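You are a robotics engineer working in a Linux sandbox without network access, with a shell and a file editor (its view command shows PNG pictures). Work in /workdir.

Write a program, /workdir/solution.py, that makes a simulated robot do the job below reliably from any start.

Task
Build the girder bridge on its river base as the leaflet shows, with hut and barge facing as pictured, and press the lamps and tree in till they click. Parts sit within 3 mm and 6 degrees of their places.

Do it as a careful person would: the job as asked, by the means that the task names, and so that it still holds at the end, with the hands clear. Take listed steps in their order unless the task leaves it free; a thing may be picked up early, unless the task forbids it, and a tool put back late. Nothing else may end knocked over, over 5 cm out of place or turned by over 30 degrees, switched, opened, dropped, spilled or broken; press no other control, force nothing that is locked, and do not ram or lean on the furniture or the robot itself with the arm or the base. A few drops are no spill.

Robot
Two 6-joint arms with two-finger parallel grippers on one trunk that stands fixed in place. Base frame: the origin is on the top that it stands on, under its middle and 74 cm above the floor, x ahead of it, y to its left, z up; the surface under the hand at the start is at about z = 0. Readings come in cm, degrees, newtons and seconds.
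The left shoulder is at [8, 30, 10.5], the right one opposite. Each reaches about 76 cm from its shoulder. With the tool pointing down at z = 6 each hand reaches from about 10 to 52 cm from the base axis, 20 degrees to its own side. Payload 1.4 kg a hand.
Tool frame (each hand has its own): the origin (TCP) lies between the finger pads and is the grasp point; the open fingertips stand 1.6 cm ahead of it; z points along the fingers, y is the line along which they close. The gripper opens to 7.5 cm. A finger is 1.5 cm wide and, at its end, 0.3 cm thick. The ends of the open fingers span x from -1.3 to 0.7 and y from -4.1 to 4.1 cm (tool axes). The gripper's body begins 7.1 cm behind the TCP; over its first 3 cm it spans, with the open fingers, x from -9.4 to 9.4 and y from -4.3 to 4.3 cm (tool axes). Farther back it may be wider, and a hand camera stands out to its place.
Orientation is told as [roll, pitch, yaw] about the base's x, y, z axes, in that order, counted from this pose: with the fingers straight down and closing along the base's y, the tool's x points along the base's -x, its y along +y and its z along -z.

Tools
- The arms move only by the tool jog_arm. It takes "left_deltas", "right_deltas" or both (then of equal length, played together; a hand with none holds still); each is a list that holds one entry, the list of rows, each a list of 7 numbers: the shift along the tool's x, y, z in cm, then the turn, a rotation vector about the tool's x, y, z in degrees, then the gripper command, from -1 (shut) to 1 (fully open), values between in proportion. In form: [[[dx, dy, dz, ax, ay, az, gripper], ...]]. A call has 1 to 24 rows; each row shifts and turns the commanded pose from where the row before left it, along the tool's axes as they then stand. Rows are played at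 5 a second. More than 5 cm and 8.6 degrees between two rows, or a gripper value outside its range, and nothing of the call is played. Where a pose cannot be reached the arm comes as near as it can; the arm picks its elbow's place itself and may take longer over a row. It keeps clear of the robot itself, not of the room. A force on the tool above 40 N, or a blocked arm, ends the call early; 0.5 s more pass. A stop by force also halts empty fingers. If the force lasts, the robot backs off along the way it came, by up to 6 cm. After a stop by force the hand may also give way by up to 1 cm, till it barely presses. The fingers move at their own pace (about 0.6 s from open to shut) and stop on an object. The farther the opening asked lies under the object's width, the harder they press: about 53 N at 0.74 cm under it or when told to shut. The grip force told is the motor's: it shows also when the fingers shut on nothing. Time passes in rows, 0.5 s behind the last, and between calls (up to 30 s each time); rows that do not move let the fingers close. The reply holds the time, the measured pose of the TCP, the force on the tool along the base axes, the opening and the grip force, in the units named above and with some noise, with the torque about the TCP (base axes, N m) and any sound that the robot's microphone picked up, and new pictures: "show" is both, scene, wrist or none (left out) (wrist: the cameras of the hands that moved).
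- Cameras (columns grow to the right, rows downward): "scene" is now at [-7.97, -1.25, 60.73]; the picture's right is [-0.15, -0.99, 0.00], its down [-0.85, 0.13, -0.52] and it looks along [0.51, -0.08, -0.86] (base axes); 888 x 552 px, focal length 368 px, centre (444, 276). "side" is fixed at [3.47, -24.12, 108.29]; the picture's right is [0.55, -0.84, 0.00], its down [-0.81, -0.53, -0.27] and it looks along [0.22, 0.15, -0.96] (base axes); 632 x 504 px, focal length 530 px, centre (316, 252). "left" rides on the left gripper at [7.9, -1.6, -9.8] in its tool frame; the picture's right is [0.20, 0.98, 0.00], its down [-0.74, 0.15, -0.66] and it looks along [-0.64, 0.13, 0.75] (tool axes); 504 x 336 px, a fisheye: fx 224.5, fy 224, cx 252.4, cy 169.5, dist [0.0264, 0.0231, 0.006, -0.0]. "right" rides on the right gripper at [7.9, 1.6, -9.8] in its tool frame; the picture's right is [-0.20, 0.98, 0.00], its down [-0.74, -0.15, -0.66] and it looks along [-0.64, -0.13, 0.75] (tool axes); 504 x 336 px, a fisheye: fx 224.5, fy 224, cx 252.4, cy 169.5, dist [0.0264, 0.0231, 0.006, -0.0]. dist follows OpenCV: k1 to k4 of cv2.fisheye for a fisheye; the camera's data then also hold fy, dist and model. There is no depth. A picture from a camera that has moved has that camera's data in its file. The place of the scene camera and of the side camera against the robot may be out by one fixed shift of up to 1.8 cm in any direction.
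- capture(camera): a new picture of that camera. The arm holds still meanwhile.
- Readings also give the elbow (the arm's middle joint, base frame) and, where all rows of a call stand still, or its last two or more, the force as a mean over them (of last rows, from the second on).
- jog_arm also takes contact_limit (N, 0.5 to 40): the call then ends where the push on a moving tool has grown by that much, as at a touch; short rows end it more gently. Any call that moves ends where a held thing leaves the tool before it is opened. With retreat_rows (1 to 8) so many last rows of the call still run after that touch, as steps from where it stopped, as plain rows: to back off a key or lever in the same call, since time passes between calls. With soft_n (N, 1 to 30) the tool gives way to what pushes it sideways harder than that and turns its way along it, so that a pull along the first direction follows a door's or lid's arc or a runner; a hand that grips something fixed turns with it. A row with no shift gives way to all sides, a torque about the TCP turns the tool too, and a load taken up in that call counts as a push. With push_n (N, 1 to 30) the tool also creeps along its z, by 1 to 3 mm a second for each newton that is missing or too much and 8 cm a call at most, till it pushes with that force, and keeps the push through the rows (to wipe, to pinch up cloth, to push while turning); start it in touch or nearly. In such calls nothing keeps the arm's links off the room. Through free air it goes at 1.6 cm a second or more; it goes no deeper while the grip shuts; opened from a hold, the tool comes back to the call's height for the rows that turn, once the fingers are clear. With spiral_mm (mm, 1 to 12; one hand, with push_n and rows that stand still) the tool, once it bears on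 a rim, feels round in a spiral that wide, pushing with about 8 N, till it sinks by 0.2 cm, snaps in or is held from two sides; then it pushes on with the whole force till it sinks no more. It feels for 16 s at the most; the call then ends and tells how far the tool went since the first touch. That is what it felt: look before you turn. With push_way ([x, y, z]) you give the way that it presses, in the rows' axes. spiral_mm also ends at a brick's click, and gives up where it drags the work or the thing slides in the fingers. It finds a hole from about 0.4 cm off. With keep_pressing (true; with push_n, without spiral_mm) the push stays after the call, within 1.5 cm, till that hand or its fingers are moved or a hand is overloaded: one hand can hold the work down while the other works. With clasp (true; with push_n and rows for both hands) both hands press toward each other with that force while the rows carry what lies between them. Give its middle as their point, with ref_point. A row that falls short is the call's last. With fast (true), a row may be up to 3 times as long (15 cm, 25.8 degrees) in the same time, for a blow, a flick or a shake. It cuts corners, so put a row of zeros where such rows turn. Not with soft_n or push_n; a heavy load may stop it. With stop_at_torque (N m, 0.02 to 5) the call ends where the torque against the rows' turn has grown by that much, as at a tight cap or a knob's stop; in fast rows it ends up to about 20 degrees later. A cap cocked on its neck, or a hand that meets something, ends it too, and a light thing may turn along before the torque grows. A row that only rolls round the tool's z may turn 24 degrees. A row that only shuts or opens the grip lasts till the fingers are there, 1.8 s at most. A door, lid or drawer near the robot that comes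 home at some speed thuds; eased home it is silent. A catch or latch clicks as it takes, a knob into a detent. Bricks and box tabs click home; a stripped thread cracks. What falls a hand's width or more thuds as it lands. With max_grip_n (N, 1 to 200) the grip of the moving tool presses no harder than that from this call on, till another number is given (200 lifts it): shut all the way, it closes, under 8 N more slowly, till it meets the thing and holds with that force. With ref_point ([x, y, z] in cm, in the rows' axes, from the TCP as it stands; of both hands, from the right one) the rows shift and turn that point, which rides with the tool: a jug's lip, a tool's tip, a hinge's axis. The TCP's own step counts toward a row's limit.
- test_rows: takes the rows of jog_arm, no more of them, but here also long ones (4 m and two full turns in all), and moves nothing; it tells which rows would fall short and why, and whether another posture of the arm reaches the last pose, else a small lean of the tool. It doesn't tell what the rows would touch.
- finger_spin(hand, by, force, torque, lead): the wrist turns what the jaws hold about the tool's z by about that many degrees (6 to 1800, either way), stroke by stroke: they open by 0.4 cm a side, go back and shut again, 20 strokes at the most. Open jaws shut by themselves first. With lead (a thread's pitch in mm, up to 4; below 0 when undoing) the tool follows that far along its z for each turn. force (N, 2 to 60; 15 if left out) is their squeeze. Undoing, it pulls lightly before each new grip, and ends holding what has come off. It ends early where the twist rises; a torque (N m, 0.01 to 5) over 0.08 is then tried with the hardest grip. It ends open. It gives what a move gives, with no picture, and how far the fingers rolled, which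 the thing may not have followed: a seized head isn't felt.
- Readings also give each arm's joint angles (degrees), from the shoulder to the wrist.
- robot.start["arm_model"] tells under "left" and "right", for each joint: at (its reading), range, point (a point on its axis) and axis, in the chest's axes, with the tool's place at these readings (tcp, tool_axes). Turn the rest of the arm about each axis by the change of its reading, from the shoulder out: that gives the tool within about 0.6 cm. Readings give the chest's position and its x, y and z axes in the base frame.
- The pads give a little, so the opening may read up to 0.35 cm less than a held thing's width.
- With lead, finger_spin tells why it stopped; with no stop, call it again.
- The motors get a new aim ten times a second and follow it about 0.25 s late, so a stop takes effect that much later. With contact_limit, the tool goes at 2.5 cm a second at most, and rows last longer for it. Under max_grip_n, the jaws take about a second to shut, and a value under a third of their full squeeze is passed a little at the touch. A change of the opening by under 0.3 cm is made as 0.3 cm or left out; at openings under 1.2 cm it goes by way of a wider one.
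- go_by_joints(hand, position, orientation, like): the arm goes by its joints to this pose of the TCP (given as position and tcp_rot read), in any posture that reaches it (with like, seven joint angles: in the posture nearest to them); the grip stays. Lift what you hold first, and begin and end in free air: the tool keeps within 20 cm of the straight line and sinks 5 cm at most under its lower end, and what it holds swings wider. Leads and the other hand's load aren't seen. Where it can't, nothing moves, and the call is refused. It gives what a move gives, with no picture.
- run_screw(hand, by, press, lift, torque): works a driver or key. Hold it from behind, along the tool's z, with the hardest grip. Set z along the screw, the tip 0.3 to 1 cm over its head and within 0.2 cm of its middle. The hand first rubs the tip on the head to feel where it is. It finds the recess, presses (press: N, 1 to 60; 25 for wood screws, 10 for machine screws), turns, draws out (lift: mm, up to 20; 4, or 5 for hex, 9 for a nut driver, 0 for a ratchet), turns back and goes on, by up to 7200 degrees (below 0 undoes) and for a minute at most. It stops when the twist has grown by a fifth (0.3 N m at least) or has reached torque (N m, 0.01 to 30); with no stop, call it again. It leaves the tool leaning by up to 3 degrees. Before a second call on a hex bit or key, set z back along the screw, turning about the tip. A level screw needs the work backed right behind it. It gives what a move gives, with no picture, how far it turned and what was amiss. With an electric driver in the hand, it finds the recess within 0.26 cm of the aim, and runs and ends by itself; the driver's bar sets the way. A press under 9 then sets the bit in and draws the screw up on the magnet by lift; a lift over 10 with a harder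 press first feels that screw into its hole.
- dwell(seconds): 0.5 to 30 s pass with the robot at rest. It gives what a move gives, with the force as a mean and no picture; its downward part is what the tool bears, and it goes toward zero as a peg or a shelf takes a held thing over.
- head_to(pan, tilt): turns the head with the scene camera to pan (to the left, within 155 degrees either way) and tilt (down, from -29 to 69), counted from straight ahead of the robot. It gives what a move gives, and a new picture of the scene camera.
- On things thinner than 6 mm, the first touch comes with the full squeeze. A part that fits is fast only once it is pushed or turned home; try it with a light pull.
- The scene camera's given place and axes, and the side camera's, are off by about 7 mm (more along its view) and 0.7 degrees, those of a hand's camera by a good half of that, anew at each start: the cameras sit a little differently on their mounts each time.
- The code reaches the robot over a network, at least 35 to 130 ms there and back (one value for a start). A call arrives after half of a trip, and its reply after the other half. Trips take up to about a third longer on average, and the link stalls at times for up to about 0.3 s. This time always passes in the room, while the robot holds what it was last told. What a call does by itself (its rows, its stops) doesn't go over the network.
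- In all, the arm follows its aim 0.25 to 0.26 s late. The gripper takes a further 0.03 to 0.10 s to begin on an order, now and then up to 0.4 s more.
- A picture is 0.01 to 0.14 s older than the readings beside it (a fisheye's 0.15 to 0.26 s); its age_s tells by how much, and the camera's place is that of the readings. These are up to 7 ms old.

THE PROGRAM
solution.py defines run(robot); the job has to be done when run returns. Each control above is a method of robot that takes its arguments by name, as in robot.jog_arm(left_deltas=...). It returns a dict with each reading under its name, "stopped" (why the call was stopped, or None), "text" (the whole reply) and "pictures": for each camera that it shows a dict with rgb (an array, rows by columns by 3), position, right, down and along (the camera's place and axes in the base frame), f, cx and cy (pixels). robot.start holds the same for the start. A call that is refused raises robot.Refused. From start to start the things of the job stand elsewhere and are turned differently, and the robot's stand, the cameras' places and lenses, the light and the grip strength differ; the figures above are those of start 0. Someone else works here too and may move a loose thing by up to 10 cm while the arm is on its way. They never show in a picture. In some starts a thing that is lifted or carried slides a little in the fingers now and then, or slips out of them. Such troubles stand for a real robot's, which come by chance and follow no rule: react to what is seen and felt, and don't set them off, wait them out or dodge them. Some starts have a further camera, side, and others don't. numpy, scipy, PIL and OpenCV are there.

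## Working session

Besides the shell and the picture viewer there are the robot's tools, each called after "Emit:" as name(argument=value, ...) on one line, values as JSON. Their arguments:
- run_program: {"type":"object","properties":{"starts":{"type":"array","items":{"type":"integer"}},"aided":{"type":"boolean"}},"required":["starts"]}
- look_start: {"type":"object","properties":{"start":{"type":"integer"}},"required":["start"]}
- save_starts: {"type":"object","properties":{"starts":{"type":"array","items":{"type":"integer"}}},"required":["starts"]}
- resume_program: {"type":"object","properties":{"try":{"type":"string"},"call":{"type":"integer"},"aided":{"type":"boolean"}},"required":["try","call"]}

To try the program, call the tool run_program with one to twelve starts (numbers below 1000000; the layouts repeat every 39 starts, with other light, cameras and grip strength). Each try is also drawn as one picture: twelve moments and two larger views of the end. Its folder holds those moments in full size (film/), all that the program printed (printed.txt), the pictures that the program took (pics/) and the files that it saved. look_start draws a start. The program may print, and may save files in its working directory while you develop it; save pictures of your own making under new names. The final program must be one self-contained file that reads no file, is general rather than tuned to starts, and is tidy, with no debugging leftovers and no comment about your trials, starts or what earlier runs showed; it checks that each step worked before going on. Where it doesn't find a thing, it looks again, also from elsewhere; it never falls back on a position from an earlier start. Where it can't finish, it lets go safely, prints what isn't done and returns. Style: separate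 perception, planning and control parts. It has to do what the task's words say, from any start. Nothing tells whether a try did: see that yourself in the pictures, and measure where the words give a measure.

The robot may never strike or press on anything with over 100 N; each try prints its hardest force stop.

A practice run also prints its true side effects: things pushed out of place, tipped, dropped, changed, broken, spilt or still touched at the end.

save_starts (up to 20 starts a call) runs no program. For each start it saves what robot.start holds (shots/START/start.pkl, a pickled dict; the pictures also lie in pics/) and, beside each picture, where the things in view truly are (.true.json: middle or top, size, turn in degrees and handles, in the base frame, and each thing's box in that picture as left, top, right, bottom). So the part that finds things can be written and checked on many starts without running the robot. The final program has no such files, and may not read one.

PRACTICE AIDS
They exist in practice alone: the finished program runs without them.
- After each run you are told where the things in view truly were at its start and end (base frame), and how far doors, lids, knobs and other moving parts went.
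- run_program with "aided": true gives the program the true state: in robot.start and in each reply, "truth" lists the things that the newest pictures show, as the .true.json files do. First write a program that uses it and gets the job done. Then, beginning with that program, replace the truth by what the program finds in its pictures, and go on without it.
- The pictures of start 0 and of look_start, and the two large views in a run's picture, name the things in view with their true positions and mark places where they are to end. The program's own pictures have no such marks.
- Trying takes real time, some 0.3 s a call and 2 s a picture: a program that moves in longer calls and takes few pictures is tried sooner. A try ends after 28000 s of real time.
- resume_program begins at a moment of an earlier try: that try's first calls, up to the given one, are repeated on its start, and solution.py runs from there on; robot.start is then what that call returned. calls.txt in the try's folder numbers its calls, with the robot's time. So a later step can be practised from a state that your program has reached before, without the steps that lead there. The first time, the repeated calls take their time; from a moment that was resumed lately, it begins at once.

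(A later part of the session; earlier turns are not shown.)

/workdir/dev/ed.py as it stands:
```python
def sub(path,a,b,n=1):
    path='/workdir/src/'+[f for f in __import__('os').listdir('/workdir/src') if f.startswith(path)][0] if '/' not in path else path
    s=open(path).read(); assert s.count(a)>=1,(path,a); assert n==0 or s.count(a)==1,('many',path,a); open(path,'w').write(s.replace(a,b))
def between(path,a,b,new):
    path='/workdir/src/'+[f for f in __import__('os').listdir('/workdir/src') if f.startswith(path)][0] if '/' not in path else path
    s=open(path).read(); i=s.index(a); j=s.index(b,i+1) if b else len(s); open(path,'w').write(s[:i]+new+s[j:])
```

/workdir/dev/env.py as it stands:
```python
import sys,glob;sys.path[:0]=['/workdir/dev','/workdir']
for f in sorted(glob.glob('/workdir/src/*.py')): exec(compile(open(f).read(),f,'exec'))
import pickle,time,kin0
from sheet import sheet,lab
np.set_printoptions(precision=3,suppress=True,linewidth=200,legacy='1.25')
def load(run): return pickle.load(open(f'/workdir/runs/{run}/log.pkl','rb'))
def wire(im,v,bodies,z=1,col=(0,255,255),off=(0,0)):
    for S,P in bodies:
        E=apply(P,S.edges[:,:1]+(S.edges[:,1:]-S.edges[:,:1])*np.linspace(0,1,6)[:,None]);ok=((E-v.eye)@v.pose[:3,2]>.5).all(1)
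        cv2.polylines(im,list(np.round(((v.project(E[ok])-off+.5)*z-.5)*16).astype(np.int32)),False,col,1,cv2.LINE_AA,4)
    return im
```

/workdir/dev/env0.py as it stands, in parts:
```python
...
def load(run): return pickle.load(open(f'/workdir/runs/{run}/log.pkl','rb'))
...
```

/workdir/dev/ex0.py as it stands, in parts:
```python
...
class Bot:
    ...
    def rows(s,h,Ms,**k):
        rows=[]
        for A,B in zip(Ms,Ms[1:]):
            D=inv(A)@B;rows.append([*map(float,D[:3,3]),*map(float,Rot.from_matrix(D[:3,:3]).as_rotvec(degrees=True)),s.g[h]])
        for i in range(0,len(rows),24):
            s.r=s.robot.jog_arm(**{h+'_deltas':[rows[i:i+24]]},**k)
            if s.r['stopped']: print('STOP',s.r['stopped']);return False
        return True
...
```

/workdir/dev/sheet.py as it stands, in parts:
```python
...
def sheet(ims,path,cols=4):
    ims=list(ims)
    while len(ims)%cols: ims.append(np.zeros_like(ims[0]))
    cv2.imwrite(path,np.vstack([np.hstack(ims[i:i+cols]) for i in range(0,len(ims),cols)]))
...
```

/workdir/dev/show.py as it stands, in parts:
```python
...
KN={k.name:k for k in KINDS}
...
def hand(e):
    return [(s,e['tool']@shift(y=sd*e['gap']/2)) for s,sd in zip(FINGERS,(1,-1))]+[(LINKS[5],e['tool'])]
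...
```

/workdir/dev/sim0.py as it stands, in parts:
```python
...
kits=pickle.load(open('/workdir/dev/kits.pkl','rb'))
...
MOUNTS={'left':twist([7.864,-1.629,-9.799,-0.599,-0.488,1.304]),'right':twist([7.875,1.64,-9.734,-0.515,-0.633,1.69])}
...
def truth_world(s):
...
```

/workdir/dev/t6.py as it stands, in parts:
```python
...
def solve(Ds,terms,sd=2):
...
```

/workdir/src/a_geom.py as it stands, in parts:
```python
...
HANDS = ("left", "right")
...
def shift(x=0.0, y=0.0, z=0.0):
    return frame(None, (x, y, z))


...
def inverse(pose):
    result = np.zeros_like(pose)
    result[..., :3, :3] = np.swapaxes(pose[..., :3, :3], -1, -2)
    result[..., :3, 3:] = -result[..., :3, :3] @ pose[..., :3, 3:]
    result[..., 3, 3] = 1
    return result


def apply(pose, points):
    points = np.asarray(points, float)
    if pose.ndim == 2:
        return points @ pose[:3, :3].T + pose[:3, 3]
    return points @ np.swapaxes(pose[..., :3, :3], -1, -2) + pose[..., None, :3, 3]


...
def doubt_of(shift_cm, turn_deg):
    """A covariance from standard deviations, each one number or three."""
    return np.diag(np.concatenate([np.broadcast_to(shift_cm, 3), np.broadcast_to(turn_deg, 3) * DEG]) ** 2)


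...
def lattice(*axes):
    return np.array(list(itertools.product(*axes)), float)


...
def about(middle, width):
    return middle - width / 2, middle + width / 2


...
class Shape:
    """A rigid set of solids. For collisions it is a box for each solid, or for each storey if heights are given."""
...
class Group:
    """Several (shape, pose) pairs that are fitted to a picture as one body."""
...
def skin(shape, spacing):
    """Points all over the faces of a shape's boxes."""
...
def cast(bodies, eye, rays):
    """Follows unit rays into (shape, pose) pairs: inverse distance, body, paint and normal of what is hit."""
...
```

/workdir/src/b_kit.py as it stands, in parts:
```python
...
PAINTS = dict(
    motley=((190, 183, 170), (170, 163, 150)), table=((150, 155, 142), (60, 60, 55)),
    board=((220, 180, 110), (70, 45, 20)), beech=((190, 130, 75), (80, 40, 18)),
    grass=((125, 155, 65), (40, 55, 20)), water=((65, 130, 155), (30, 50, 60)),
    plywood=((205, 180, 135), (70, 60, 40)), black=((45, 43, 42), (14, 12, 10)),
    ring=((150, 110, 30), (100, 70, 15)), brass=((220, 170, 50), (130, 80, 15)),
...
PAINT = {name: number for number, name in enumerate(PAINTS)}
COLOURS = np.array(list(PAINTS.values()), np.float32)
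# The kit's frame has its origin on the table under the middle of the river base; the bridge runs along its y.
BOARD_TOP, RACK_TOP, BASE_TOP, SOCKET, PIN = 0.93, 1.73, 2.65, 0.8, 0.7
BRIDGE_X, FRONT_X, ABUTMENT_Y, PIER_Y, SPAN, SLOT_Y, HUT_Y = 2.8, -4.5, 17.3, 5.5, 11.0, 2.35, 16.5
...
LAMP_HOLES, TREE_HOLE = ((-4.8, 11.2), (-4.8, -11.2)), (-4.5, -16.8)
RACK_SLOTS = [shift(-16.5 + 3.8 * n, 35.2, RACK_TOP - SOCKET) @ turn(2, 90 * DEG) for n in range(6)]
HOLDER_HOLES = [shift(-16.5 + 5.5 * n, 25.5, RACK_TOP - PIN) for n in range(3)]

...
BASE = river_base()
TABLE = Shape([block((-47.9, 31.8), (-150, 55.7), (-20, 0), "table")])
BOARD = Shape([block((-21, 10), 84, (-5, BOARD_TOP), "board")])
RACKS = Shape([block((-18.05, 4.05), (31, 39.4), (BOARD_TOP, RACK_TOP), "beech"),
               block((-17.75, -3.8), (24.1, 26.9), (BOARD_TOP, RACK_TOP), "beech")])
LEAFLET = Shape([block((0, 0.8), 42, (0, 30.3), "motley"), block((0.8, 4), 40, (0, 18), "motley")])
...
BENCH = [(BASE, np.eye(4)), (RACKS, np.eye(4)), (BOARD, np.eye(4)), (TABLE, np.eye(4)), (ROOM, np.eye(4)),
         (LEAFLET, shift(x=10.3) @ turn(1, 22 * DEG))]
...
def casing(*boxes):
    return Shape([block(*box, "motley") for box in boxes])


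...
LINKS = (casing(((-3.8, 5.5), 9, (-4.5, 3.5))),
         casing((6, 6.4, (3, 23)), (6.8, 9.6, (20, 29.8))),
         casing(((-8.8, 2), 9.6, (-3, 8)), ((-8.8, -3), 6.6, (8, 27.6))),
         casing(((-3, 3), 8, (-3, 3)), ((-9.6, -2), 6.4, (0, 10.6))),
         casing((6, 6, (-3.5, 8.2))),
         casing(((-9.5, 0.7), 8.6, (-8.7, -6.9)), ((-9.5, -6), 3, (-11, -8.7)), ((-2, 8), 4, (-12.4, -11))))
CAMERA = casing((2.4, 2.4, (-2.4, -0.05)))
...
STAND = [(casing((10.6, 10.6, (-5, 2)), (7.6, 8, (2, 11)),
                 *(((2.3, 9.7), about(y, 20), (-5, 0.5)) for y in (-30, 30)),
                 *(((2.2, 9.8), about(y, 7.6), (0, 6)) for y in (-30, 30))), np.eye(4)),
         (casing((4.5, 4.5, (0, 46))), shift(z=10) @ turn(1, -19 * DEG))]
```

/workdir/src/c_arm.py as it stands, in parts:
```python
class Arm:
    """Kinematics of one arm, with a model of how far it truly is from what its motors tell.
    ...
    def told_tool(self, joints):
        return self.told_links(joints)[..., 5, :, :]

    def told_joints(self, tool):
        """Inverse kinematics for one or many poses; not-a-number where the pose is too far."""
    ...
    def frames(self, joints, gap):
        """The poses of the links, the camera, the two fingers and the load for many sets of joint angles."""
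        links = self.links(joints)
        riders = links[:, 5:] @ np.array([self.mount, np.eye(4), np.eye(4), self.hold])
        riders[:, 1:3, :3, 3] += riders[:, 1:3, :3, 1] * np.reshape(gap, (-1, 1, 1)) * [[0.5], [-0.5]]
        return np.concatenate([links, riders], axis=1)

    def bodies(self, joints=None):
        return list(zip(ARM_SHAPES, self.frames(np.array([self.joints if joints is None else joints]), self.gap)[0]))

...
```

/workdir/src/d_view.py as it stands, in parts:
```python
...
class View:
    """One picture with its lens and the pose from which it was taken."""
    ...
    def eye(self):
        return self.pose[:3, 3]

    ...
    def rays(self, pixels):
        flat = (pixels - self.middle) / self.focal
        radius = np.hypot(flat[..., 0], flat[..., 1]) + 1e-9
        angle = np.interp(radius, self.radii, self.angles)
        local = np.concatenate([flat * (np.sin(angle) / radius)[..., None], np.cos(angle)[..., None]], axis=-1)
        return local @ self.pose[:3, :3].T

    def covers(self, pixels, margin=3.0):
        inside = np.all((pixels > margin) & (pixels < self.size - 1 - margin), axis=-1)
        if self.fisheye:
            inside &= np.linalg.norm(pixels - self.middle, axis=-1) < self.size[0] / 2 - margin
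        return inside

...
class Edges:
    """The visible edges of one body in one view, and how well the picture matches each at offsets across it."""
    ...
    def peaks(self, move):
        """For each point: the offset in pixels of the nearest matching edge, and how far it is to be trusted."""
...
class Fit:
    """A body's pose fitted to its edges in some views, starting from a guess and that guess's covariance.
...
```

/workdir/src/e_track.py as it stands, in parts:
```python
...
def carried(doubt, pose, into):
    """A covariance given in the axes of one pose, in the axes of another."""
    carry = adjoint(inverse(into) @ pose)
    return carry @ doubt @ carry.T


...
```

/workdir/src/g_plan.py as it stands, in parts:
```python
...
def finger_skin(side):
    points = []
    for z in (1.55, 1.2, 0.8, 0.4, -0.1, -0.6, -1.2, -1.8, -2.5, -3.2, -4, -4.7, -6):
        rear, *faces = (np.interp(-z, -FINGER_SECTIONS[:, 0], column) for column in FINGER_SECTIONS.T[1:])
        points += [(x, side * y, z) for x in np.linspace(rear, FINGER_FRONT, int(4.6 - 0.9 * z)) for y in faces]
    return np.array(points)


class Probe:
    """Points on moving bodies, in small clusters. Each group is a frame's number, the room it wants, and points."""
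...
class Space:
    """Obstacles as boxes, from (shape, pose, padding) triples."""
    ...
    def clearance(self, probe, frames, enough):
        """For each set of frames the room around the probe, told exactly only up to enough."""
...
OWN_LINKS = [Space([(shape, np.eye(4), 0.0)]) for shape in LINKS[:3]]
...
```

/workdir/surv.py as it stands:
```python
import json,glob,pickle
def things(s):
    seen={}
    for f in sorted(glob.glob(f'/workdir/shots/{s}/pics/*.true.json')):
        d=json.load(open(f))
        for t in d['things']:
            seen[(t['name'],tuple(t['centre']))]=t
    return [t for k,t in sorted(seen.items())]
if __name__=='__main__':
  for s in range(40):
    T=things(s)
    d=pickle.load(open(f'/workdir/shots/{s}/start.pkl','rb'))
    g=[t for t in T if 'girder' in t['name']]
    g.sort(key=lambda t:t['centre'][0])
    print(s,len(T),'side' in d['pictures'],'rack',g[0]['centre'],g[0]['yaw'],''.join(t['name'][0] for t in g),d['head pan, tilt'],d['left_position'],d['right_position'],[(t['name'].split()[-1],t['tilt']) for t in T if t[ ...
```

```bash
cd /workdir/dev && cat > t28.py <<'E'
from sim0 import *
import re,collections
B=pickle.load(open('self.pkl','rb'))
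arms={h:Arm(h,MOUNTS[h]) for h in HANDS}
for a in arms.values(): a.errors[:]=0
obs={'foot':Space([(casing(*(((2.4,9.6),about(y,20),(-5,6.7)) for y in (-30,30))),np.eye(4),0.)]),'trunk':Space([(Shape(STAND[0][0].solids[:2]),np.eye(4),0.)]),'mast':Space([(*STAND[1],0.)])}
probes={'body':Probe([(5,0,skin(LINKS[5],1.))]),'cam':Probe([(6,0,skin(CAMERA,1.))]),'fing':Probe([(7,0,finger_skin(1)),(8,0,finger_skin(-1))]),'l4':Probe([(4,0,skin(LINKS[4],2))]),'l3':Probe([(3,0,skin(LINKS[3],2))]),'l2':Probe([(2,0,skin(LINKS[2],2))]),'l1':Probe([(1,0,skin(LINKS[1],2))])}
R=[]
for h,q0,q1,s in B:
    q=q1+(q0-q1)*min(s/.667,1.5);fr=arms[h].frames(q[None],7.5);d={}
    for pn,P in probes.items():
        for n,o in obs.items():
            if (pn,n)!=('l1','foot'): d[pn+'-'+n]=o.clearance(P,fr,15)[0]
        if pn[0]!='l' or pn=='l4': d[pn+'-L1']=OWN_LINKS[1].clearance(P,inverse(fr[:,[1]])@fr,15)[0]
    R.append((d,h,q,fr[0,5,:3,3]))
lo={k:np.percentile([r[0][k] for r in R],1) for k in R[0][0]};print({k:round(v,1) for k,v in lo.items() if v<4})
G=collections.defaultdict(list)
for d,h,q,p in R:
    k=min((k for k in d if 'L1' not in k),key=d.get);G[k].append(d[k])
    if d[k]>2: print(h,np.degrees(q).round(),p.round(),*['%s %.1f'%(k,d[k]) for k in sorted(d,key=d.get)[:3]])
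for k,v in sorted(G.items()): print(k,len(v),np.percentile(v,[0,10,50,90,100]).round(1))
E
python t28.py | cut -c1-150 | tail -50
```

```text
left [-65. -20. 143.  44.  -2.  22.] [16. 15.  3.] cam-L1 3.3 cam-foot 3.3 body-L1 3.8
left [-51. -34. 138.  77.  -0. 106.] [18. 22.  9.] fing-L1 2.2 body-L1 4.1 fing-foot 4.8
right [-29. -24. 142.  67.  -9.  54.] [ 19. -30.   6.] fing-L1 4.2 fing-foot 4.3 body-L1 4.6
left [-34. -14. 133.  62.   2.   2.] [18. 21.  5.] cam-L1 1.1 body-L1 3.5 fing-foot 5.9
left [-16. -65. 157.  55.  20. -19.] [15. 20.  6.] body-L1 0.1 cam-foot 2.6 cam-L1 2.8
left [ -23.  -24.  134.   83.   14. -101.] [14. 18. 10.] fing-L1 1.5 fing-foot 2.9 body-L1 3.9
right [ 24. -33. 136.  76.   6.  62.] [ 16. -23.   9.] fing-L1 2.7 fing-foot 3.2 body-L1 4.4
left [ 15.  -9. 130.  81.  18.   7.] [16. 28.  9.] cam-L1 0.0 body-L1 2.2 fing-foot 4.6
right [-15. -21. 136.  63. -12. -29.] [ 20. -32.   6.] cam-L1 0.3 body-L1 2.6 fing-L1 7.1
right [-22. -55. 146.  62. -12. -76.] [ 20. -36.   9.] fing-foot 4.5 body-L1 6.1 cam-foot 6.4
left [ 75. -11. 134.  58.  -3.   7.] [ 9. 46.  4.] cam-L1 1.3 body-L1 3.6 fing-foot 4.2
left [ 75. -43. 142.  71.  14. -74.] [17. 39.  9.] fing-foot 3.1 fing-L1 3.4 body-L1 4.7
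left [-38. -35. 148.  55. -11. -26.] [17. 23.  4.] body-L1 0.7 cam-L1 2.5 cam-foot 3.2
left [ 73. -37. 134.  59. -35.  -8.] [ 2. 48. 13.] cam-L1 1.3 body-L1 3.8 cam-foot 7.8
right [ 21. -31. 139.  76.  30.  84.] [ 18. -30.   7.] fing-L1 2.9 body-L1 4.5 fing-foot 4.6
left [-20. -46. 145.  68.   1. -19.] [14. 25.  7.] body-L1 -1.0 cam-L1 0.9 fing-foot 3.7
left [-20. -21. 135.  58. -12.   8.] [23. 28.  7.] cam-L1 1.1 body-L1 3.4 cam-foot 7.7
right [-57. -30. 141.  72.  23. -88.] [  4. -46.   9.] fing-foot 2.7 fing-L1 4.0 body-L1 5.7
right [ -4. -41. 145.  66.   1.  89.] [ 20. -27.   7.] fing-foot 4.8 fing-L1 5.5 body-L1 5.9
left [ 79.  -8. 135.  80.  39.  10.] [17. 37. 10.] cam-L1 -0.8 body-L1 0.8 fing-foot 2.4
right [ 33. -51. 148.  63.  10.  92.] [ 18. -21.   7.] fing-foot 2.8 body-foot 5.6 body-L1 6.1
right [-41.  -4. 136.  56.  -3.  -0.] [ 18. -39.   2.] cam-L1 0.9 body-L1 3.5 fing-foot 4.9
left [  2. -32. 145.  41.  13.  -4.] [26. 27.  6.] cam-L1 3.6 body-L1 4.0 cam-foot 4.6
right [ 88. -44. 144.  67.  32. -27.] [ 17. -21.  10.] cam-L1 1.9 fing-foot 2.7 body-L1 2.8
left [ 29. -41. 143.  67.   5. -65.] [20. 31.  8.] fing-L1 4.4 body-L1 4.7 fing-foot 4.9
left [-64. -65. 147.  59. -14. -59.] [13. 17. 10.] fing-foot 3.6 body-L1 5.3 fing-L1 6.6
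left [-14. -22. 133.  69.  10.  22.] [18. 26.  8.] cam-L1 0.3 body-L1 2.6 fing-foot 5.9
right [  9. -14. 137.  58.  -2. -23.] [ 21. -29.   4.] cam-L1 0.6 body-L1 3.0 cam-foot 6.9
right [ 29. -43. 143.  52.   5.  13.] [ 21. -22.   8.] cam-L1 1.3 body-L1 1.6 cam-foot 5.2
left [ 11. -43. 150.  61.  18. -83.] [21. 23.  7.] fing-foot 3.9 body-L1 5.8 body-foot 5.9
left [ 25. -40. 148.  65.  37.  -7.] [18. 24.  8.] body-L1 -1.0 cam-L1 1.2 fing-foot 4.1
left [ 75. -30. 141.  73.  15. -81.] [17. 39.  8.] fing-foot 3.0 fing-L1 3.4 body-L1 5.0
left [ 26. -31. 138.  75.  28.  87.] [19. 32.  8.] fing-L1 3.6 fing-foot 5.1 cam-foot 5.2
right [ 40. -63. 152.  57.   9. -80.] [ 22. -26.   9.] fing-foot 2.5 body-foot 5.3 body-L1 6.3
right [ 73. -11. 133.  71.  28.  20.] [ 16. -21.   7.] cam-L1 0.3 body-L1 2.3 fing-foot 2.4
left [ 72.  -0. 131.  65.  28.  18.] [17. 41.  5.] cam-L1 1.3 body-L1 3.6 fing-foot 4.0
left [ -9. -28. 139.  67. -19. -23.] [18. 32.  7.] cam-L1 0.3 body-L1 0.7 fing-L1 6.1
right [-54. -33. 142.  73. -38.  12.] [ 19. -30.  10.] body-L1 0.3 cam-L1 2.4 fing-L1 4.0
body-foot 5 [-1.2 -0.5  2.1  4.3  5.7]
body-mast 5 [-2.  -1.9 -0.6 -0.5 -0.4]
body-trunk 5 [-1.1 -1.  -0.4  1.1  1.6]
cam-foot 29 [-1.1 -0.2  3.2  7.3  8.2]
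cam-mast 5 [-1.2 -1.2 -1.  -0.7 -0.6]
cam-trunk 2 [-1.3 -1.1 -0.3  0.6  0.8]
fing-foot 290 [-0.8 -0.3  0.8  4.4  8.2]
fing-mast 4 [-0.9 -0.8 -0.7 -0.4 -0.3]
fing-trunk 39 [-1.7 -1.3 -0.8  0.7  4.6]
l2-mast 1 [-1.3 -1.3 -1.3 -1.3 -1.3]
l3-mast 5 [-1.6 -1.5 -1.3 -0.9 -0.8]
l4-mast 2 [-1.6 -1.6 -1.4 -1.2 -1.2]
```

```bash
cd /workdir/dev && cat > t29.py <<'E'
from sim0 import *
from scipy.optimize import least_squares
B=pickle.load(open('self.pkl','rb'))
arms={h:Arm(h,MOUNTS[h]) for h in HANDS}
for a in arms.values(): a.errors[:]=0
F=[];U=[];T=[]
for h,q0,q1,s in B:
    fr=arms[h].frames((q1+(q0-q1)*min(s/.667,1.5))[None],7.5)[0];y=fr[5,1,3]
    P=[apply(fr[5],skin(LINKS[5],1.)),apply(fr[6],skin(CAMERA,1.)),np.vstack([apply(fr[7],finger_skin(1)),apply(fr[8],finger_skin(-1))])];lab_=np.concatenate([[i]*len(p) for i,p in enumerate(P)]);P=np.vstack(P)
    if abs(y)>13 and y*arms[h].side>0: F.append(P-[6,30*np.sign(y),0]);U.append(apply(inverse(fr[1]),P));T.append(apply(inverse(fr[5]),P))
F,U,T=map(np.array,(F,U,T))
def sd(P,lo,hi):
    b=np.maximum(lo-P,P-hi);return np.linalg.norm(np.maximum(b,0),axis=-1)+np.minimum(b.max(-1),0)
def both(p): return sd(F,[-p[0],-p[1],-9],p[:3])-p[3],sd(U,[-5,-p[5],p[6]],[p[4],p[5],40])-p[7]
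f=lambda p:np.r_[np.minimum(*both(p)).min(1),.5*(p[3]-1),.5*(p[7]-1)]
r=least_squares(f,[3.6,10,6.5,.5,3.5,4.8,-3.5,.5],loss='soft_l1',f_scale=.3);print(r.x,np.percentile(r.fun,[0,2,10,50,90,98,100]))
a,b=both(r.x);w=a.min(1)<b.min(1);i=np.minimum(a,b).argmin(1);res=r.fun[:-2]
for ww in (1,0):
  for k in range(3):
    m=(lab_[i]==k)&(w==ww);print(ww,k,m.sum(),np.percentile(res[m],[0,10,50,90,100]) if m.any() else '')
o=np.argsort(res)
for j in [*o[:5],*o[-12:]]: print('%.1f'%res[j],w[j],T[j,i[j]].round(1),(F if w[j] else U)[j,i[j]].round(1))
E
python t29.py
```

```text
[ 4.481 11.109  6.419 -0.487  5.344  4.177 -5.294 -1.475] [-1.643 -0.949 -0.532  0.002  0.444  0.74   3.12 ]
1 0 1 [-0.472 -0.472 -0.472 -0.472 -0.472]
1 1 1 [0.051 0.051 0.051 0.051 0.051]
1 2 76 [-0.896 -0.464  0.021  0.49   0.996]
0 0 23 [-1.643 -0.934 -0.5    0.646  1.46 ]
0 1 62 [-1.045 -0.624  0.017  0.496  3.12 ]
0 2 88 [-0.364 -0.241  0.021  0.334  0.74 ]
-1.6 False [  8.   2. -11.] [ 2.2 -1.1  7.2]
-1.3 False [  6.2  -2.  -11.7] [2.6 1.4 4.1]
-1.0 False [ 10.5   1.  -10.8] [2.8 1.5 8.9]
-1.0 False [  6.2   2.  -11. ] [ 2.9 -1.6  4.8]
-1.0 False [ 10.   -3.3 -10.8] [ 2.9  0.4 10. ]
0.6 False [  8.3  -2.9 -12.4] [4.4 3.3 8.3]
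0.6 False [  7.4   2.8 -10. ] [ 4.5 -3.3  5. ]
0.6 False [-9.4  6.2 -4.7] [ 4.5  1.1 -1.5]
0.6 True [ 0.6  3.8 -0.1] [ 4.6 -7.8  6.2]
0.7 False [ 0.7 -4.3 -6.9] [ 4.6 -3.   1.3]
0.7 False [  0.7  -2.  -12.4] [4.6 3.4 2.1]
0.7 False [-1.6  6.2 -6. ] [ 2.1 -3.3 -4.6]
0.7 True [ 0.6  4.4 -0.6] [ 1.8 11.4  6.5]
1.0 False [  8.3  -2.9 -12.4] [4.1 3.7 5.1]
1.0 True [0.6 3.8 1.6] [ 0.4 11.6  4.8]
1.5 False [  5.3  -2.  -11. ] [ 5.3  4.2 -1.5]
3.1 False [ 10.5  -1.  -10.8] [ 5.9 -5.7  5. ]
```

```bash
cd /workdir/dev && tail -42 pm.py | cut -c1-220; cat sheet.py; cat ../surv.py | head -20; python -c "
import pickle;k=pickle.load(open('kits.pkl','rb'));print(k[0].keys());print([ (round(k[s]['K'][0,3],1),round(k[s]['K'][1,3],1)) for s in range(39)])" | sed 's/np.float64//g'
```

```text
def peg(x,z,pw,ph,pt,pH): return Solid(np.vstack([lattice(about(x,pw),about(0,pw),[z,z+ph]),lattice(about(x,pt),about(0,pt),[z+pH])]),'brass')
def foot(w,l,h,paint,level=None,pockets=(),c=.15): return Solid(np.vstack([lattice(about(0,w-2*c),about(0,l-2*c),[0]),lattice(about(0,w),about(0,l),[c,h])]),paint,level,pockets)
D['footing']=dict(w=3.,l=5.6,h=2.6,pw=1.9,pl=4.3,dep=.8,c=.15)
def m_footing(w,l,h,pw,pl,dep,c): return Shape([foot(w,l,h,'granite','concrete',[block(pw,pl,(h-dep,h+.003),'black','granite')],c)])
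D['pier']=dict(w=1.8,l=4.2,h=4.45,cw=2.8,cl=5.,H=5.,px=.7,pw=.6,ph=.65,pt=.33,pH=.8,c=.15)
def m_pier(w,l,h,cw,cl,H,px,c,**k): return Shape([foot(w,l,h,'brick',c=c),block(cw,cl,(h,H),'concrete'),peg(px,H,**k),peg(-px,H,**k)])
D['abutment']=dict(w=4.4,l=5.6,h=6.43,H=6.8,ux=.7,uz=7.85,wt=.5,Z=8.7,px=1.5,pw=.6,ph=.65,pt=.33,pH=.8,ry=.875,sl=2.9,s0=-1.84,sp=.725,sw=.3,c=.15,rh=.4)
def m_abutment(w,l,h,H,ux,uz,wt,Z,px,ry,sl,s0,sp,sw,c,rh,**k):
    X=(-w/2,ux);S=[foot(w,l,h,'stone',c=c),block(w,l,(h,H),'concrete'),block(X,l,(H,uz),'stone','ballast'),peg(px,H,**k)]
    for s in(1,-1): S+=[block(X,about(s*(l-wt)/2,wt),(uz,Z),'stone','concrete'),block(X,about(s*ry,.12),(uz+.15,uz+rh),'rail')]
    return Shape(S+[block(about(s0+i*sp,sw),sl,(uz,uz+.15),'sleeper') for i in range(4)])
D['deck']=dict(l=10.9,w=5.8,h=1.,hx=4.8,hl=.76,hw=.7,sy=2.35,sl=7.1,sw=.5,ry=.875,tl=2.9,tp=.682,tw=.3,th=.18,rw=.12,rh=.43,dep=.95)
def m_deck(l,w,h,hx,hl,hw,sy,sl,sw,ry,tl,tp,tw,th,rw,rh,dep):
    P=[block(about(s*hx,hl),hw,(-.003,h+.003),'steel') for s in(1,-1)]+[block(sl,about(s*sy,sw),(-.003,h+.003),'steel','black') for s in(1,-1)]
    return Shape([block(l,w,(0,h),'steel',None,P)]+[block(l,about(s*ry,rw),(h+th,h+rh),'rail') for s in(1,-1)]+[block(about((i-.5)*tp,tw),tl,(h,h+th),'sleeper') for i in range(-5,7)])
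D['straight']=dict(l=10.4,w=.7,z0=.8,H=3.,tl=7.,tw=.4)
def m_straight(l,w,z0,H,tl,tw): return Shape([block(l,w,(z0,H),'green'),foot(tl,tw,z0,'green')])
D['bowed']=dict(l=10.4,w=.7,z0=.8,H=4.2,e=2.4,tl=7.,tw=.4,c=0.)
def m_bowed(l,w,z0,H,e,tl,tw,c): return Shape([Solid([(u*l/2,y,z) for y in about(0,w) for u,z in[(1,z0),(-1,z0)]+[(u,H-(H-e)*u*u+c*u*u*(1-u*u)) for u in np.linspace(-1,1,11)]],'blue'),foot(tl,tw,z0,'blue')])
D['hut']=dict(l=3.4,w=2.4,pz=.8,h=3.2,rl=3.7,rw=2.7,H=4.2,d0=-1.2,d1=-.3,dz=2.9,w0=.3,w1=1.3,wa=1.87,wb=2.8)
def m_hut(l,w,pz,h,rl,rw,H,d0,d1,dz,w0,w1,wa,wb):
    Y=(-w/2-.02,-w/2+.1)
    return Shape([foot(l,w,pz,'concrete'),block(l,w,(pz,h),'planks'),Solid(np.vstack([lattice(about(0,rl),about(0,rw),[h]),lattice(about(0,rl),[0],[H])]),'slate'),block((d0,d1),Y,(pz,dz),'sleeper'),block((w0,w1),Y,(wa,wb
D['barge']=dict(l=5.2,w=2.2,kz=.8,x0=-2.9,x1=2.4,x2=3.5,hw=2.2,hz=1.7,c0=-2.7,c1=-1.,cw=1.6,H=2.95,k0=-.6,k1=2.0,kw=1.5,kh=1.85,bz=2.,bx=2.4,b0=.9)
def m_barge(l,w,kz,x0,x1,x2,hw,hz,c0,c1,cw,H,k0,k1,kw,kh,bz,bx,b0):
    return Shape([foot(l,w,kz,'black'),Solid(np.vstack([lattice((x0,x1),about(0,hw),(kz,hz)),lattice([x2],[0],(b0,hz))]),'yellow'),block((c0,c1),cw,(hz,H),'white'),block((k0,k1),kw,(hz,kh),'black')])
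D['tree']=dict(pr=.35,pz=.7,tr=.62,z0=2.6,r0=1.5,z1=3.9,r1=1.3,z2=5.,r2=1.08,H=8.,a0=5.6,a1=6.8)
def m_tree(pr,pz,tr,z0,r0,z1,r1,z2,r2,H,a0,a1): return Shape([lathe([(pr,0),(pr,pz)],'bark'),lathe([(tr,pz),(tr,z0)],'bark')]+[lathe([(r,z),(.02,a)],'fir') for r,z,a in((r0,z0,a0),(r1,z1,a1),(r2,z2,H))])
D['lamp']=dict(pr=.33,pz=.9,fr=.62,fz=2.2,sr=.13,sz=6.15,g0=.2,g1=.38,gz=7.,cr=.5,H=7.45)
def m_lamp(pr,pz,fr,fz,sr,sz,g0,g1,gz,cr,H): return Shape([lathe([(pr,0),(pr,pz)],'black'),lathe([(fr,pz),(fr,fz)],'black'),lathe([(sr,fz),(sr,sz)],'black'),lathe([(g0,sz),(g1,gz)],'glass'),lathe([(cr,gz),(.03,H)],'black
D['rack']=dict(x0=-18.05,x1=4.05,y0=31,y1=39.4,z=1.73,a0=-17.75,a1=-3.8,b0=24.1,b1=26.9,hz=1.73,hx=-5.5,hy=25.5,hr=.4)
def m_rack(x0,x1,y0,y1,z,a0,a1,b0,b1,hz,hx,hy,hr): return Shape([block((x0,x1),(y0,y1),(.9,z),'beech'),block((a0,a1),(b0,b1),(.9,hz),'beech'),lathe([(hr,hz-.1),(hr,hz+.01)],'black',(hx,hy))])
D['room']=dict(lx=10.2,a=.27,lw=42.2,lh=30.,rx=16,rX=31,ry=-48.1,rz=6.,tx=7.2,tX=15,ty=-53.1,tY=-69,tz=7.)
def m_room(lx,a,lw,lh,rx,rX,ry,rz,tx,tX,ty,tY,tz):
    return Shape([Solid(apply(shift(lx)@turn(1,a),lattice((0,.3),about(0,lw),(0,lh))),'paper'),block((rx,rX),(-120,ry),(0,rz),'black','grass'),block((tx,tX),(tY,ty),(0,tz),'black')])
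TABLE=Shape([block((-47.9,31.8),(-150,55.7),(-2,0),'table')])
D['tree']=dict(pr=.33,pz=.6,tr=.68,z0=3.0,dz=1.1,r0=1.6,dr=.25,hh=1.9,H=8.2)
def m_tree(pr,pz,tr,z0,dz,r0,dr,hh,H): return Shape([lathe([(pr,0),(pr,pz)],'bark'),lathe([(tr,pz),(tr,z0)],'bark')]+[lathe([(r0-i*dr,z0+i*dz),(.02,z0+i*dz+hh if i<3 else H)],'fir') for i in range(4)])
D['lamp']=dict(pr=.33,pz=.63,fr=.68,fz=2.05,sr=.12,sz=6.2,g0=.18,g1=.39,gz=7.,cr=.46,H=7.5)
D['barge']=dict(l=5.2,w=2.2,kz=.8,x0=-2.9,x1=2.4,x2=3.6,hw=2.2,hz=1.75,c0=-2.6,c1=-1.,cw=1.6,H=3.,k0=-.6,k1=2.1,kw=1.5,kh=1.95)
def m_barge(l,w,kz,x0,x1,x2,hw,hz,c0,c1,cw,H,k0,k1,kw,kh):
    return Shape([foot(l,w,kz,'black'),Solid(np.vstack([lattice((x0,x1),about(0,hw),(kz,hz)),lattice([x2],[0],(kz,hz))]),'yellow'),block((c0,c1),cw,(hz,H),'white'),block((k0,k1),kw,(hz,kh),'black')])
import sys,pickle,cv2,numpy as np
def sheet(ims,path,cols=4):
    ims=list(ims)
    while len(ims)%cols: ims.append(np.zeros_like(ims[0]))
    cv2.imwrite(path,np.vstack([np.hstack(ims[i:i+cols]) for i in range(0,len(ims),cols)]))
def lab(im,t):
    im=np.ascontiguousarray(im);cv2.putText(im,t,(4,16),0,.55,(0,0,0),3);cv2.putText(im,t,(4,16),0,.55,(0,255,255),1);return im
if __name__=='__main__':
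    ims=[]
    for run in sys.argv[1].split(','):
        L=pickle.load(open(f'/workdir/runs/{run}/log.pkl','rb'))
        for i,e in enumerate(L):
            if any(t in e['tag'] for t in sys.argv[2].split(',')): ims.append(lab(e['pic']['rgb'][:,:,::-1],f"{run} {i} {e['tag']}"))
    sheet(ims,'/workdir/v/a.png')
import json,glob,pickle
def things(s):
    seen={}
    for f in sorted(glob.glob(f'/workdir/shots/{s}/pics/*.true.json')):
        d=json.load(open(f))
        for t in d['things']:
            seen[(t['name'],tuple(t['centre']))]=t
    return [t for k,t in sorted(seen.items())]
if __name__=='__main__':
  for s in range(40):
    T=things(s)
    d=pickle.load(open(f'/workdir/shots/{s}/start.pkl','rb'))
    g=[t for t in T if 'girder' in t['name']]
    g.sort(key=lambda t:t['centre'][0])
    print(s,len(T),'side' in d['pictures'],'rack',g[0]['centre'],g[0]['yaw'],''.join(t['name'][0] for t in g),d['head pan, tilt'],d['left_position'],d['right_position'],[(t['name'].split()[-1],t['tilt']) for t in T if t['tilt']>25])
dict_keys(['K', 'scene', 'sceneq', 'side', 'sideq'])
[((42.2), (-5.0)), ((42.2), (5.0)), ((42.2), (35.0)), ((37.2), (30.0)), ((42.2), (-10.0)), ((42.2), (25.0)), ((42.2), (0.0)), ((42.2), (5.0)), ((42.2), (15.0)), ((42.2), (-10.0)), ((42.2), (5.0)), ((42.2), (5.0)), ((42.2), (5.0)), ((42.2), (15.0)), ((42.2), (-15.0)), ((42.2), (5.0)), ((42.2), (25.0)), ((37.2), (30.0)), ((42.2), (-15.0)), ((37.2), (40.0)), ((42.2), (-5.0)), ((42.2), (-10.0)), ((42.2), (25.0)), ((42.2), (25.0)), ((42.2), (0.0)), ((42.2), (-5.0)), ((42.2), (25.0)), ((42.2), (25.0)), ((42.2), (25.0)), ((42.2), (25.0)), ((42.2), (25.0)), ((42.2), (-10.0)), ((42.2), (0.0)), ((42.2), (25.0)), ((42.2), (-5.0)), ((42.2), (-15.0)), ((42.2), (-15.0)), ((42.2), (-5.0)), ((42.2), (-5.0))]
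```

```bash
cd /workdir/dev && cat > t30.py <<'E'
from show import *
G=Group([(s,np.eye(4)) for s in (BASE,RACKS,BOARD,TABLE)])
keys={};EK=[]
for n,(s,_) in zip('base rack board table'.split(),G.members):
    for e in s.edges:
        c=e.mean(0);ring=[h for h in (*LAMP_HOLES,TREE_HOLE) if n=='base' and np.hypot(*(c[:2]-h))<.8]
        EK.append([keys.setdefault((n+'ring',a,ring[0][a]),len(keys)) for a in (0,1)]+[-1] if ring else [keys.setdefault((n,a,round(e[0,a],2)),len(keys)) if abs(e[0,a]-e[1,a])<1e-6 else -1 for a in range(3)])
EK=np.array(EK);N=len(keys);rows=[]
for r in('007_start0','007_start13','007_start29'):
  L=load(r);last=np.eye(4)
  for i,e in enumerate(L):
    if np.linalg.norm((e['pose']-last)[:3,3])<2.5: continue
    last=e['pose'];v=View(e['pic']);v.pose=inverse(e['kit'])@e['pose']
    o=[(s,inverse(e['kit'])@p) for s,p in hand(e)]+[(KN[n].shape,p) for n,p in e['parts']]+BENCH[4:]
    f=Fit(G,np.eye(4),carried(doubt_of(.2,.4),v.pose,np.eye(4)),[(v,o)],(2,1,1),most=1500)
    if f.quality<.35 or f.support<200: continue
    v.pose=inverse(f.pose)@v.pose;E=Edges(v,G,np.eye(4),o,1,1500);off,tr=E.peaks(np.zeros(6))
    A=np.zeros((E.count,N+1))
    for a in range(3): A[np.arange(E.count),EK[E.source,a]]+=E.jacobian[:,a]
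    rows.append((A[:,:N],E.jacobian,off,tr*E.weight))
print(len(rows));K=list(keys)
sig=np.array([.01 if k in(('base',2,2.65),) else .04 if k[0]=='base' and k[1]<2 and abs(k[2]) not in(7.5,20) else .3 for k in K]);x=np.zeros(N);R=[np.ones(len(r[2])) for r in rows]
for it in range(5):
    H=np.diag(sig**-2.);g=np.zeros(N)
    for (A,J,y,w),rw in zip(rows,R):
        w=w*rw/.7**2;S=np.linalg.inv(J.T*w@J+1e-3*np.eye(6));B=A.T*w@J;H+=A.T*w@A-B@S@B.T;g+=A.T*w@y-B@S@(J.T*w@y)
    x=np.linalg.solve(H,g)
    for j,(A,J,y,w) in enumerate(rows):
        r=y-A@x;w=w*R[j];r-=J@np.linalg.solve(J.T*w@J+1e-3*np.eye(6),J.T*w@r);R[j]=1/(1+(r/.5)**2)
sd=np.sqrt(np.diag(np.linalg.inv(H)))
print(*['%s %s %.2f>%.2f(%.0f)'%(k[0],'xyz'[k[1]],k[2],k[2]+x[keys[k]],sd[keys[k]]*100) for k in sorted(K) if sd[keys[k]]<.8*sig[keys[k]]],sep=' | ')
E
python t30.py
```

```text
80
base x -7.50>-7.50(2) | base x -5.74>-5.73(2) | base x -5.64>-5.65(2) | base x -3.36>-3.36(2) | base x -3.26>-3.27(2) | base x -0.04>-0.03(2) | base x 5.64>5.64(2) | base x 7.50>7.49(2) | base y -20.00>-20.01(3) | base y -19.55>-19.54(2) | base y -15.06>-15.07(2) | base y -7.04>-7.05(2) | base y -3.96>-3.96(2) | base y -2.64>-2.64(2) | base y 2.64>2.64(1) | base y 3.96>3.96(1) | base y 7.04>7.05(2) | base y 14.76>14.77(2) | base y 15.06>15.06(2) | base y 18.24>18.24(2) | base y 19.55>19.55(2) | base y 20.00>20.01(2) | base z 0.93>0.94(1) | base z 1.92>1.93(1) | base z 2.65>2.65(1) | basering x -4.80>-4.80(2) | basering x -4.50>-4.50(2) | basering y -16.80>-16.80(3) | basering y -11.20>-11.22(2) | basering y 11.20>11.20(2) | board x -21.00>-21.02(3) | board x 10.00>9.96(2) | board y -42.00>-41.99(5) | board y 42.00>41.98(5) | board z 0.93>0.89(2) | rack x -18.05>-17.85(6) | rack x -17.75>-17.71(3) | rack x -3.80>-3.79(2) | rack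 x 4.05>4.07(3) | rack y 24.10>24.09(2) | rack y 26.90>26.92(3) | rack y 31.00>31.00(3) | rack y 39.40>39.40(5) | rack z 0.93>0.93(1) | rack z 1.73>1.73(1) | table x -47.90>-47.91(15) | table x 31.80>31.77(10) | table y 55.70>55.75(14) | table z 0.00>-0.00(4)
```

```bash
cd /workdir/dev && python - <<'E'
from ed import *
sub('b_','shift(-16.5 + 3.8 * n','shift(-16.3 + 3.8 * n');sub('b_','shift(-16.5 + 5.5 * n','shift(-16.3 + 5.5 * n')
sub('b_','(-18.05, 4.05)','(-17.72, 4.08)');sub('b_','(-17.75, -3.8)','(-17.72, -3.8)');sub('b_','= 0.93, 1.73','= 0.92, 1.73')
import pickle
k=pickle.load(open('kits.pkl','rb'))
for s in k:
    for n in('K','scene','side'):
        if k[s].get(n) is not None: k[s][n][0,3]-=.2
pickle.dump(k,open('kits.pkl','wb'))
E
cat > t31.py <<'E'
from sim0 import *
from show import hand,KN
import collections
PN=list(PAINTS);R=collections.defaultdict(lambda:([],[]));GA=([],[])
def measure(v,bodies,names,c):
    px=lattice(np.arange(0,v.size[1],1+c),np.arange(0,v.size[0],1+c))[:,::-1];H=len(range(0,v.size[1],1+c))
    near,own,paint,n=cast(bodies,v.eye,v.rays(px));cls=np.where(n[:,2]>.55,0,np.where(abs(n[:,2])<.55,1,2));code=((own*64+paint)*3+cls).astype(np.float32).reshape(H,-1);k=np.ones((3,3),np.uint8)
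    ok=(cv2.erode(code,k)==cv2.dilate(code,k)).ravel()&v.covers(px,20)&(own>=0)&(paint>0);rgb=v.rgb[::1+c,::1+c].reshape(-1,3).astype(float);code=code.ravel()
    b=ok&(paint==PAINT['board'])&(cls==0)
    if b.sum()<1500: return
    g=np.median(rgb[b],0);GA[c].append(g);g=np.array([220,180,110])/g
    for u in np.unique(code[ok]):
        m=np.flatnonzero(ok&(code==u))
        if len(m)>3 and cls[m[0]]<2: R[names[own[m[0]]],PN[paint[m[0]]],cls[m[0]]][c].append(np.median(rgb[m],0)*g)
for s in range(0,39,2):
    w=truth_world(s);d=pickle.load(open(f'/workdir/shots/{s}/start.pkl','rb'));v=View(d['pictures']['scene']);v.pose=w.stand@kits[s]['scene']
    for a in w.arms: a.joints=a.told_joints(told_tool(d,a.hand))
    measure(v,w.bodies(),['arm']*18+[p.kind.name for p in w.parts]+['-']*20,0)
for r in('007_start0','007_start13','007_start29'):
    for e in load(r)[::3]:
        v=View(e['pic']);v.pose=e['pose'];P=[(n,p) for n,p in e['parts']]
        measure(v,hand(e)+[(KN[n].shape,p) for n,p in P]+[(s,e['kit']@p) for s,p in BENCH],['arm']*3+[n if np.linalg.norm(p[:3,3]-v.eye)<30 else 'far' for n,p in P]+['-']*20,1)
for c in(0,1): print(np.percentile(GA[c],[0,50,100],axis=0).round().tolist())
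f=lambda x:'%3d %3d %3d (%3d-%3d) n%-3d'%(*np.median(x,0),*np.percentile(np.mean(x,1),[15,85]),len(x)) if len(x)>2 else ' '*26
for k in sorted(R):
    if k[0]!='far' and max(map(len,R[k]))>4: print('%-9s %-9s'%(k[0][:8],k[1]),'US'[k[2]],f(R[k][0]),f(R[k][1]),COLOURS[PAINT[k[1]],k[2]].astype(int))
E
python t31.py
```

```text
[[104.0, 101.0, 83.0], [184.0, 181.0, 160.0], [244.0, 238.0, 215.0]]
[[149.0, 115.0, 64.0], [210.0, 182.0, 111.0], [250.0, 221.0, 148.0]]
-         beech     U 222 180 108 (155-261) n20  178 124  60 ( 65-145) n32  [190 130  75]
-         beech     S 155 129  78 ( 99-228) n16   57  27   4 ( 25- 34) n12  [80 40 18]
-         black     U                              8   4   0 (  1- 17) n6   [45 43 42]
-         black     S 258 210 138 (167-230) n20    9   5   3 (  1- 14) n23  [14 12 10]
-         board     U 220 180 110 (170-170) n20  220 180 110 (170-170) n69  [220 180 110]
-         board     S 239 199 129 (126-220) n20   76  69  39 ( 47- 77) n5   [70 45 20]
-         grass     U 267 224 143 (170-243) n20  129 141  55 ( 82-126) n53  [125 155  65]
-         plywood   U 220 181 114 (161-217) n20  190 158 107 ( 83-185) n40  [205 180 135]
-         table     U 120 103  50 ( 84-117) n20  171 163 144 (136-181) n69  [150 155 142]
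-         table     S 219 164  82 (133-177) n20                             [60 60 55]
-         water     U 281 230 150 (171-271) n20   42  81  89 ( 46-113) n46  [ 65 130 155]
abutment  ballast   U 237 191 107 ( 16-219) n8   110 100  63 ( 67-139) n17  [135 125 112]
abutment  brass     U                            182 145  75 ( 27-162) n7   [220 170  50]
abutment  brass     S                            103  63   8 ( 28- 72) n7   [130  80  15]
abutment  concrete  U 237 192 123 ( 64-226) n15  187 164 118 (104-186) n20  [205 197 185]
abutment  concrete  S                            146 117  74 ( 64-184) n9   [105  95  78]
abutment  sleeper   U                            125  96  61 ( 27-116) n7   [58 42 35]
abutment  stone     S 221 178 109 ( 45-222) n35   77  63  37 ( 31-117) n33  [95 75 45]
arm       finger    U 236 192 119 (173-203) n25  110 108  99 ( 52-211) n48  [52 50 48]
arm       finger    S 233 189 117 (139-231) n65   27  23  16 ( 13- 37) n138 [26 24 22]
bowed gi  blue      U                             40  81 157 ( 67-142) n20  [ 50  90 170]
bowed gi  blue      S 218 175 106 (118-253) n34    4  11  34 (  5- 36) n24  [ 8 20 60]
deck      sleeper   U                             33  21  13 ( 13- 37) n11  [58 42 35]
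deck      steel     U 179 162 104 ( 87-223) n53  100  91  74 ( 53-141) n54  [135 130 122]
deck      steel     S 209 178 110 ( 75-220) n41   21  22  12 (  5- 49) n32  [25 22 18]
footing   black     S 199 171  86 (100-222) n13   16  14  11 (  1- 28) n18  [14 12 10]
footing   concrete  U 116  85  47 ( 48-175) n5   105  93  76 ( 40-161) n36  [205 197 185]
footing   granite   U 199 172  97 ( 70-227) n14   71  68  61 ( 21-126) n20  [115 110 100]
footing   granite   S 190 173  99 ( 43-223) n31   35  33  29 ( 12-111) n41  [48 42 32]
hut       planks    S 221 180 101 (114-225) n14  128  95  49 ( 74-155) n9   [125 100  55]
hut       slate     U 223 179 108 (107-237) n14   48  49  55 ( 32- 76) n12  [85 85 95]
hut       slate     S                             25  19   8 (  9- 27) n7   [22 20 20]
hut       sleeper   S                             11   3   1 (  2- 16) n6   [20 14 10]
lamp      black     U                             28  22  20 (  8-103) n15  [45 43 42]
lamp      black     S 233 192 130 ( 88-255) n23   11   6   2 (  2- 10) n14  [14 12 10]
lamp      glass     S                            146 117  61 ( 76-145) n5   [130 110  60]
pier      brass     U                            154 107  37 ( 71-126) n16  [220 170  50]
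pier      brass     S                             75  46   7 ( 35- 61) n8   [130  80  15]
pier      brick     S 140 111  74 ( 33-187) n31   38  17   7 (  9- 41) n23  [62 25 15]
pier      concrete  U 162 144  74 ( 37-213) n28  126 112  90 ( 43-163) n18  [205 197 185]
pier      concrete  S                             91  74  44 ( 39- 97) n13  [105  95  78]
straight  green     U                             65 116  60 ( 46-111) n33  [ 62 120  65]
straight  green     S 221 180 109 ( 85-257) n66    8  34  10 (  4- 38) n35  [12 42 16]
```

```bash
cd /workdir/dev && python -c "
import pickle;k=pickle.load(open('kits.pkl','rb'));print(k[0]['scene'],k[0]['sceneq'])"; grep -l "kits.pkl','wb'" *.py | head -1 | xargs cat | cut -c1-200
```

```text
[[-1.55172962e-01 -8.42506201e-01  5.15853326e-01 -4.95478803e+01]
 [-9.87875368e-01  1.29767204e-01 -8.52216522e-02  3.12580140e+00]
 [ 4.85892648e-03 -5.22822890e-01 -8.52427485e-01  5.83837891e+01]
 [ 0.00000000e+00  0.00000000e+00  0.00000000e+00  1.00000000e+00]] 0.42175839301600865
from ba import *
sys.path.insert(0,'/workdir')
import os;os.chdir('/workdir')
from surv import things
KIT=Shape(model('base').solids+model('board').solids+model('rack').solids)
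out={};ims=[]
X,Y=np.meshgrid(np.arange(40,-50,-.125),np.arange(62,-90,-.125),indexing='ij');P=np.stack([X,Y,0*X],-1)
for s in range(40):
    st=pickle.load(open(f'shots/{s}/start.pkl','rb'));T=things(s);g=np.array(min([t['centre'] for t in T if 'girder' in t['name']]));K=shift(g[0]+16.5,g[1]-35.2);out[s]=dict(K=K)
    for c in('scene','side'):
        v=View(st['pictures'][c]);A=adjoint(inverse(K)@v.pose)
        f=max((Fit(KIT,K,A@doubt_of(1.2,.7)@A.T,[(v,[(TABLE,K)])],(5,3,1.7,1,1)) for _ in range(3)),key=lambda f:f.quality)
        v.pose=inverse(f.pose)@v.pose;out[s][c]=v.pose;out[s][c+'q']=f.quality
    ims.append(np.clip(v.sample(v.project(P)),0,255).astype('u1'));ims[-1][~v.covers(v.project(P))]=0
print([round(float(o['sceneq']),2) for o in out.values()]);print([tuple(o['K'][:2,3].round(0).astype(int).tolist()) for o in out.values()])
pickle.dump(out,open('dev/kits.pkl','wb'))
A=np.sort(np.array(ims),axis=0);n=(A==0).sum(0);M=np.take_along_axis(A,np.minimum((n+40)//2,39)[None],0)[0]
M=cv2.resize(M[:,:,::-1],None,fx=1.5,fy=1.5)
for x in range(-50,41,10):
    for y in range(-90,61,10): cv2.circle(M,(int((62-y)*12),int((40-x)*12)),3,(0,0,255) if x*y==0 else (0,255,255),-1)
cv2.imwrite('v/a.png',M)
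```

```bash
cd /workdir/dev && python - <<'E'
import pickle
k=pickle.load(open('kits.pkl','rb'))
for s in k:
    for n in('scene','side'): k[s][n][0,3]+=.2
pickle.dump(k,open('kits.pkl','wb'))
E
sed -i "s/v.pose=w.stand@kits/v.pose=kits/;s/range(0,39,2)/range(39)/;s/f(R\[k\]\[0\]),f(R\[k\]\[1\])/f(R[k][0])/;s/max(map(len,R\[k\]))>4/len(R[k][0])>4/" t31.py; python t31.py; cat > t32.py <<'E'
from sim0 import *
ims=[]
for s in (3,6,10,14,17,23):
    d=pickle.load(open(f'/workdir/shots/{s}/start.pkl','rb'));ims.append(lab(d['pictures']['scene']['rgb'][60:,:,::-1],str(s)))
sheet(ims,'/workdir/v/a.png',2)
E
python t32.py
```

```text
[[191.0, 159.0, 97.0], [215.0, 184.0, 115.0], [255.0, 235.0, 149.0]]
[[149.0, 115.0, 64.0], [210.0, 182.0, 111.0], [250.0, 221.0, 148.0]]
-         beech     U 129  80  37 ( 69-103) n39  [190 130  75]
-         beech     S  52  22   0 ( 14- 55) n22  [80 40 18]
-         black     S  10   6   0 (  4-  7) n39  [14 12 10]
-         board     U 220 180 110 (170-170) n39  [220 180 110]
-         board     S  74  50  18 ( 35- 65) n24  [70 45 20]
-         grass     U 144 158  66 (118-129) n39  [125 155  65]
-         plywood   U 218 188 137 (172-189) n39  [205 180 135]
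-         table     U 168 160 142 (143-163) n39  [150 155 142]
-         table     S 144 108  73 (101-120) n29  [60 60 55]
-         water     U  79 133 150 (115-125) n39  [ 65 130 155]
abutment  ballast   U 111  94  76 ( 54-102) n37  [135 125 112]
abutment  concrete  U 201 183 159 (150-197) n45  [205 197 185]
abutment  stone     U 190 164 120 (136-173) n6   [190 165 120]
abutment  stone     S 102  81  50 ( 34- 93) n66  [95 75 45]
arm       finger    U  58  53  48 ( 48- 60) n71  [52 50 48]
arm       finger    S  30  24  18 ( 10- 35) n139 [26 24 22]
bowed gi  blue      U  50  94 163 ( 63-116) n59  [ 50  90 170]
bowed gi  blue      S   4  17  44 (  3- 29) n71  [ 8 20 60]
deck      steel     U 165 151 132 (126-158) n113 [135 130 122]
deck      steel     S  16  12   0 (  1- 20) n60  [25 22 18]
footing   black     S  37  31  24 (  0- 71) n31  [14 12 10]
footing   concrete  U 222 205 183 (172-216) n54  [205 197 185]
footing   granite   U 103  94  80 ( 58-171) n58  [115 110 100]
footing   granite   S  58  49  37 ( 26-108) n67  [48 42 32]
hut       planks    S 129 108  75 ( 50-160) n29  [125 100  55]
hut       slate     U  80  81  84 ( 41- 89) n27  [85 85 95]
hut       sleeper   S   5   0   0 (  0-  4) n6   [20 14 10]
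lamp      black     U  27  17   5 (  6- 29) n47  [45 43 42]
lamp      black     S   8   0   0 (  1- 22) n75  [14 12 10]
pier      brass     U 230 188 118 (141-209) n14  [220 170  50]
pier      brick     U 178 114  84 (113-141) n7   [170 100  80]
pier      brick     S  78  44  28 ( 33- 62) n63  [62 25 15]
pier      concrete  U 221 203 181 (166-216) n65  [205 197 185]
pier      concrete  S 126 113  91 ( 55-138) n6   [105  95  78]
straight  green     U  55 100  48 ( 41- 92) n124 [ 62 120  65]
straight  green     S   6  23   3 (  1- 21) n149 [12 42 16]
```

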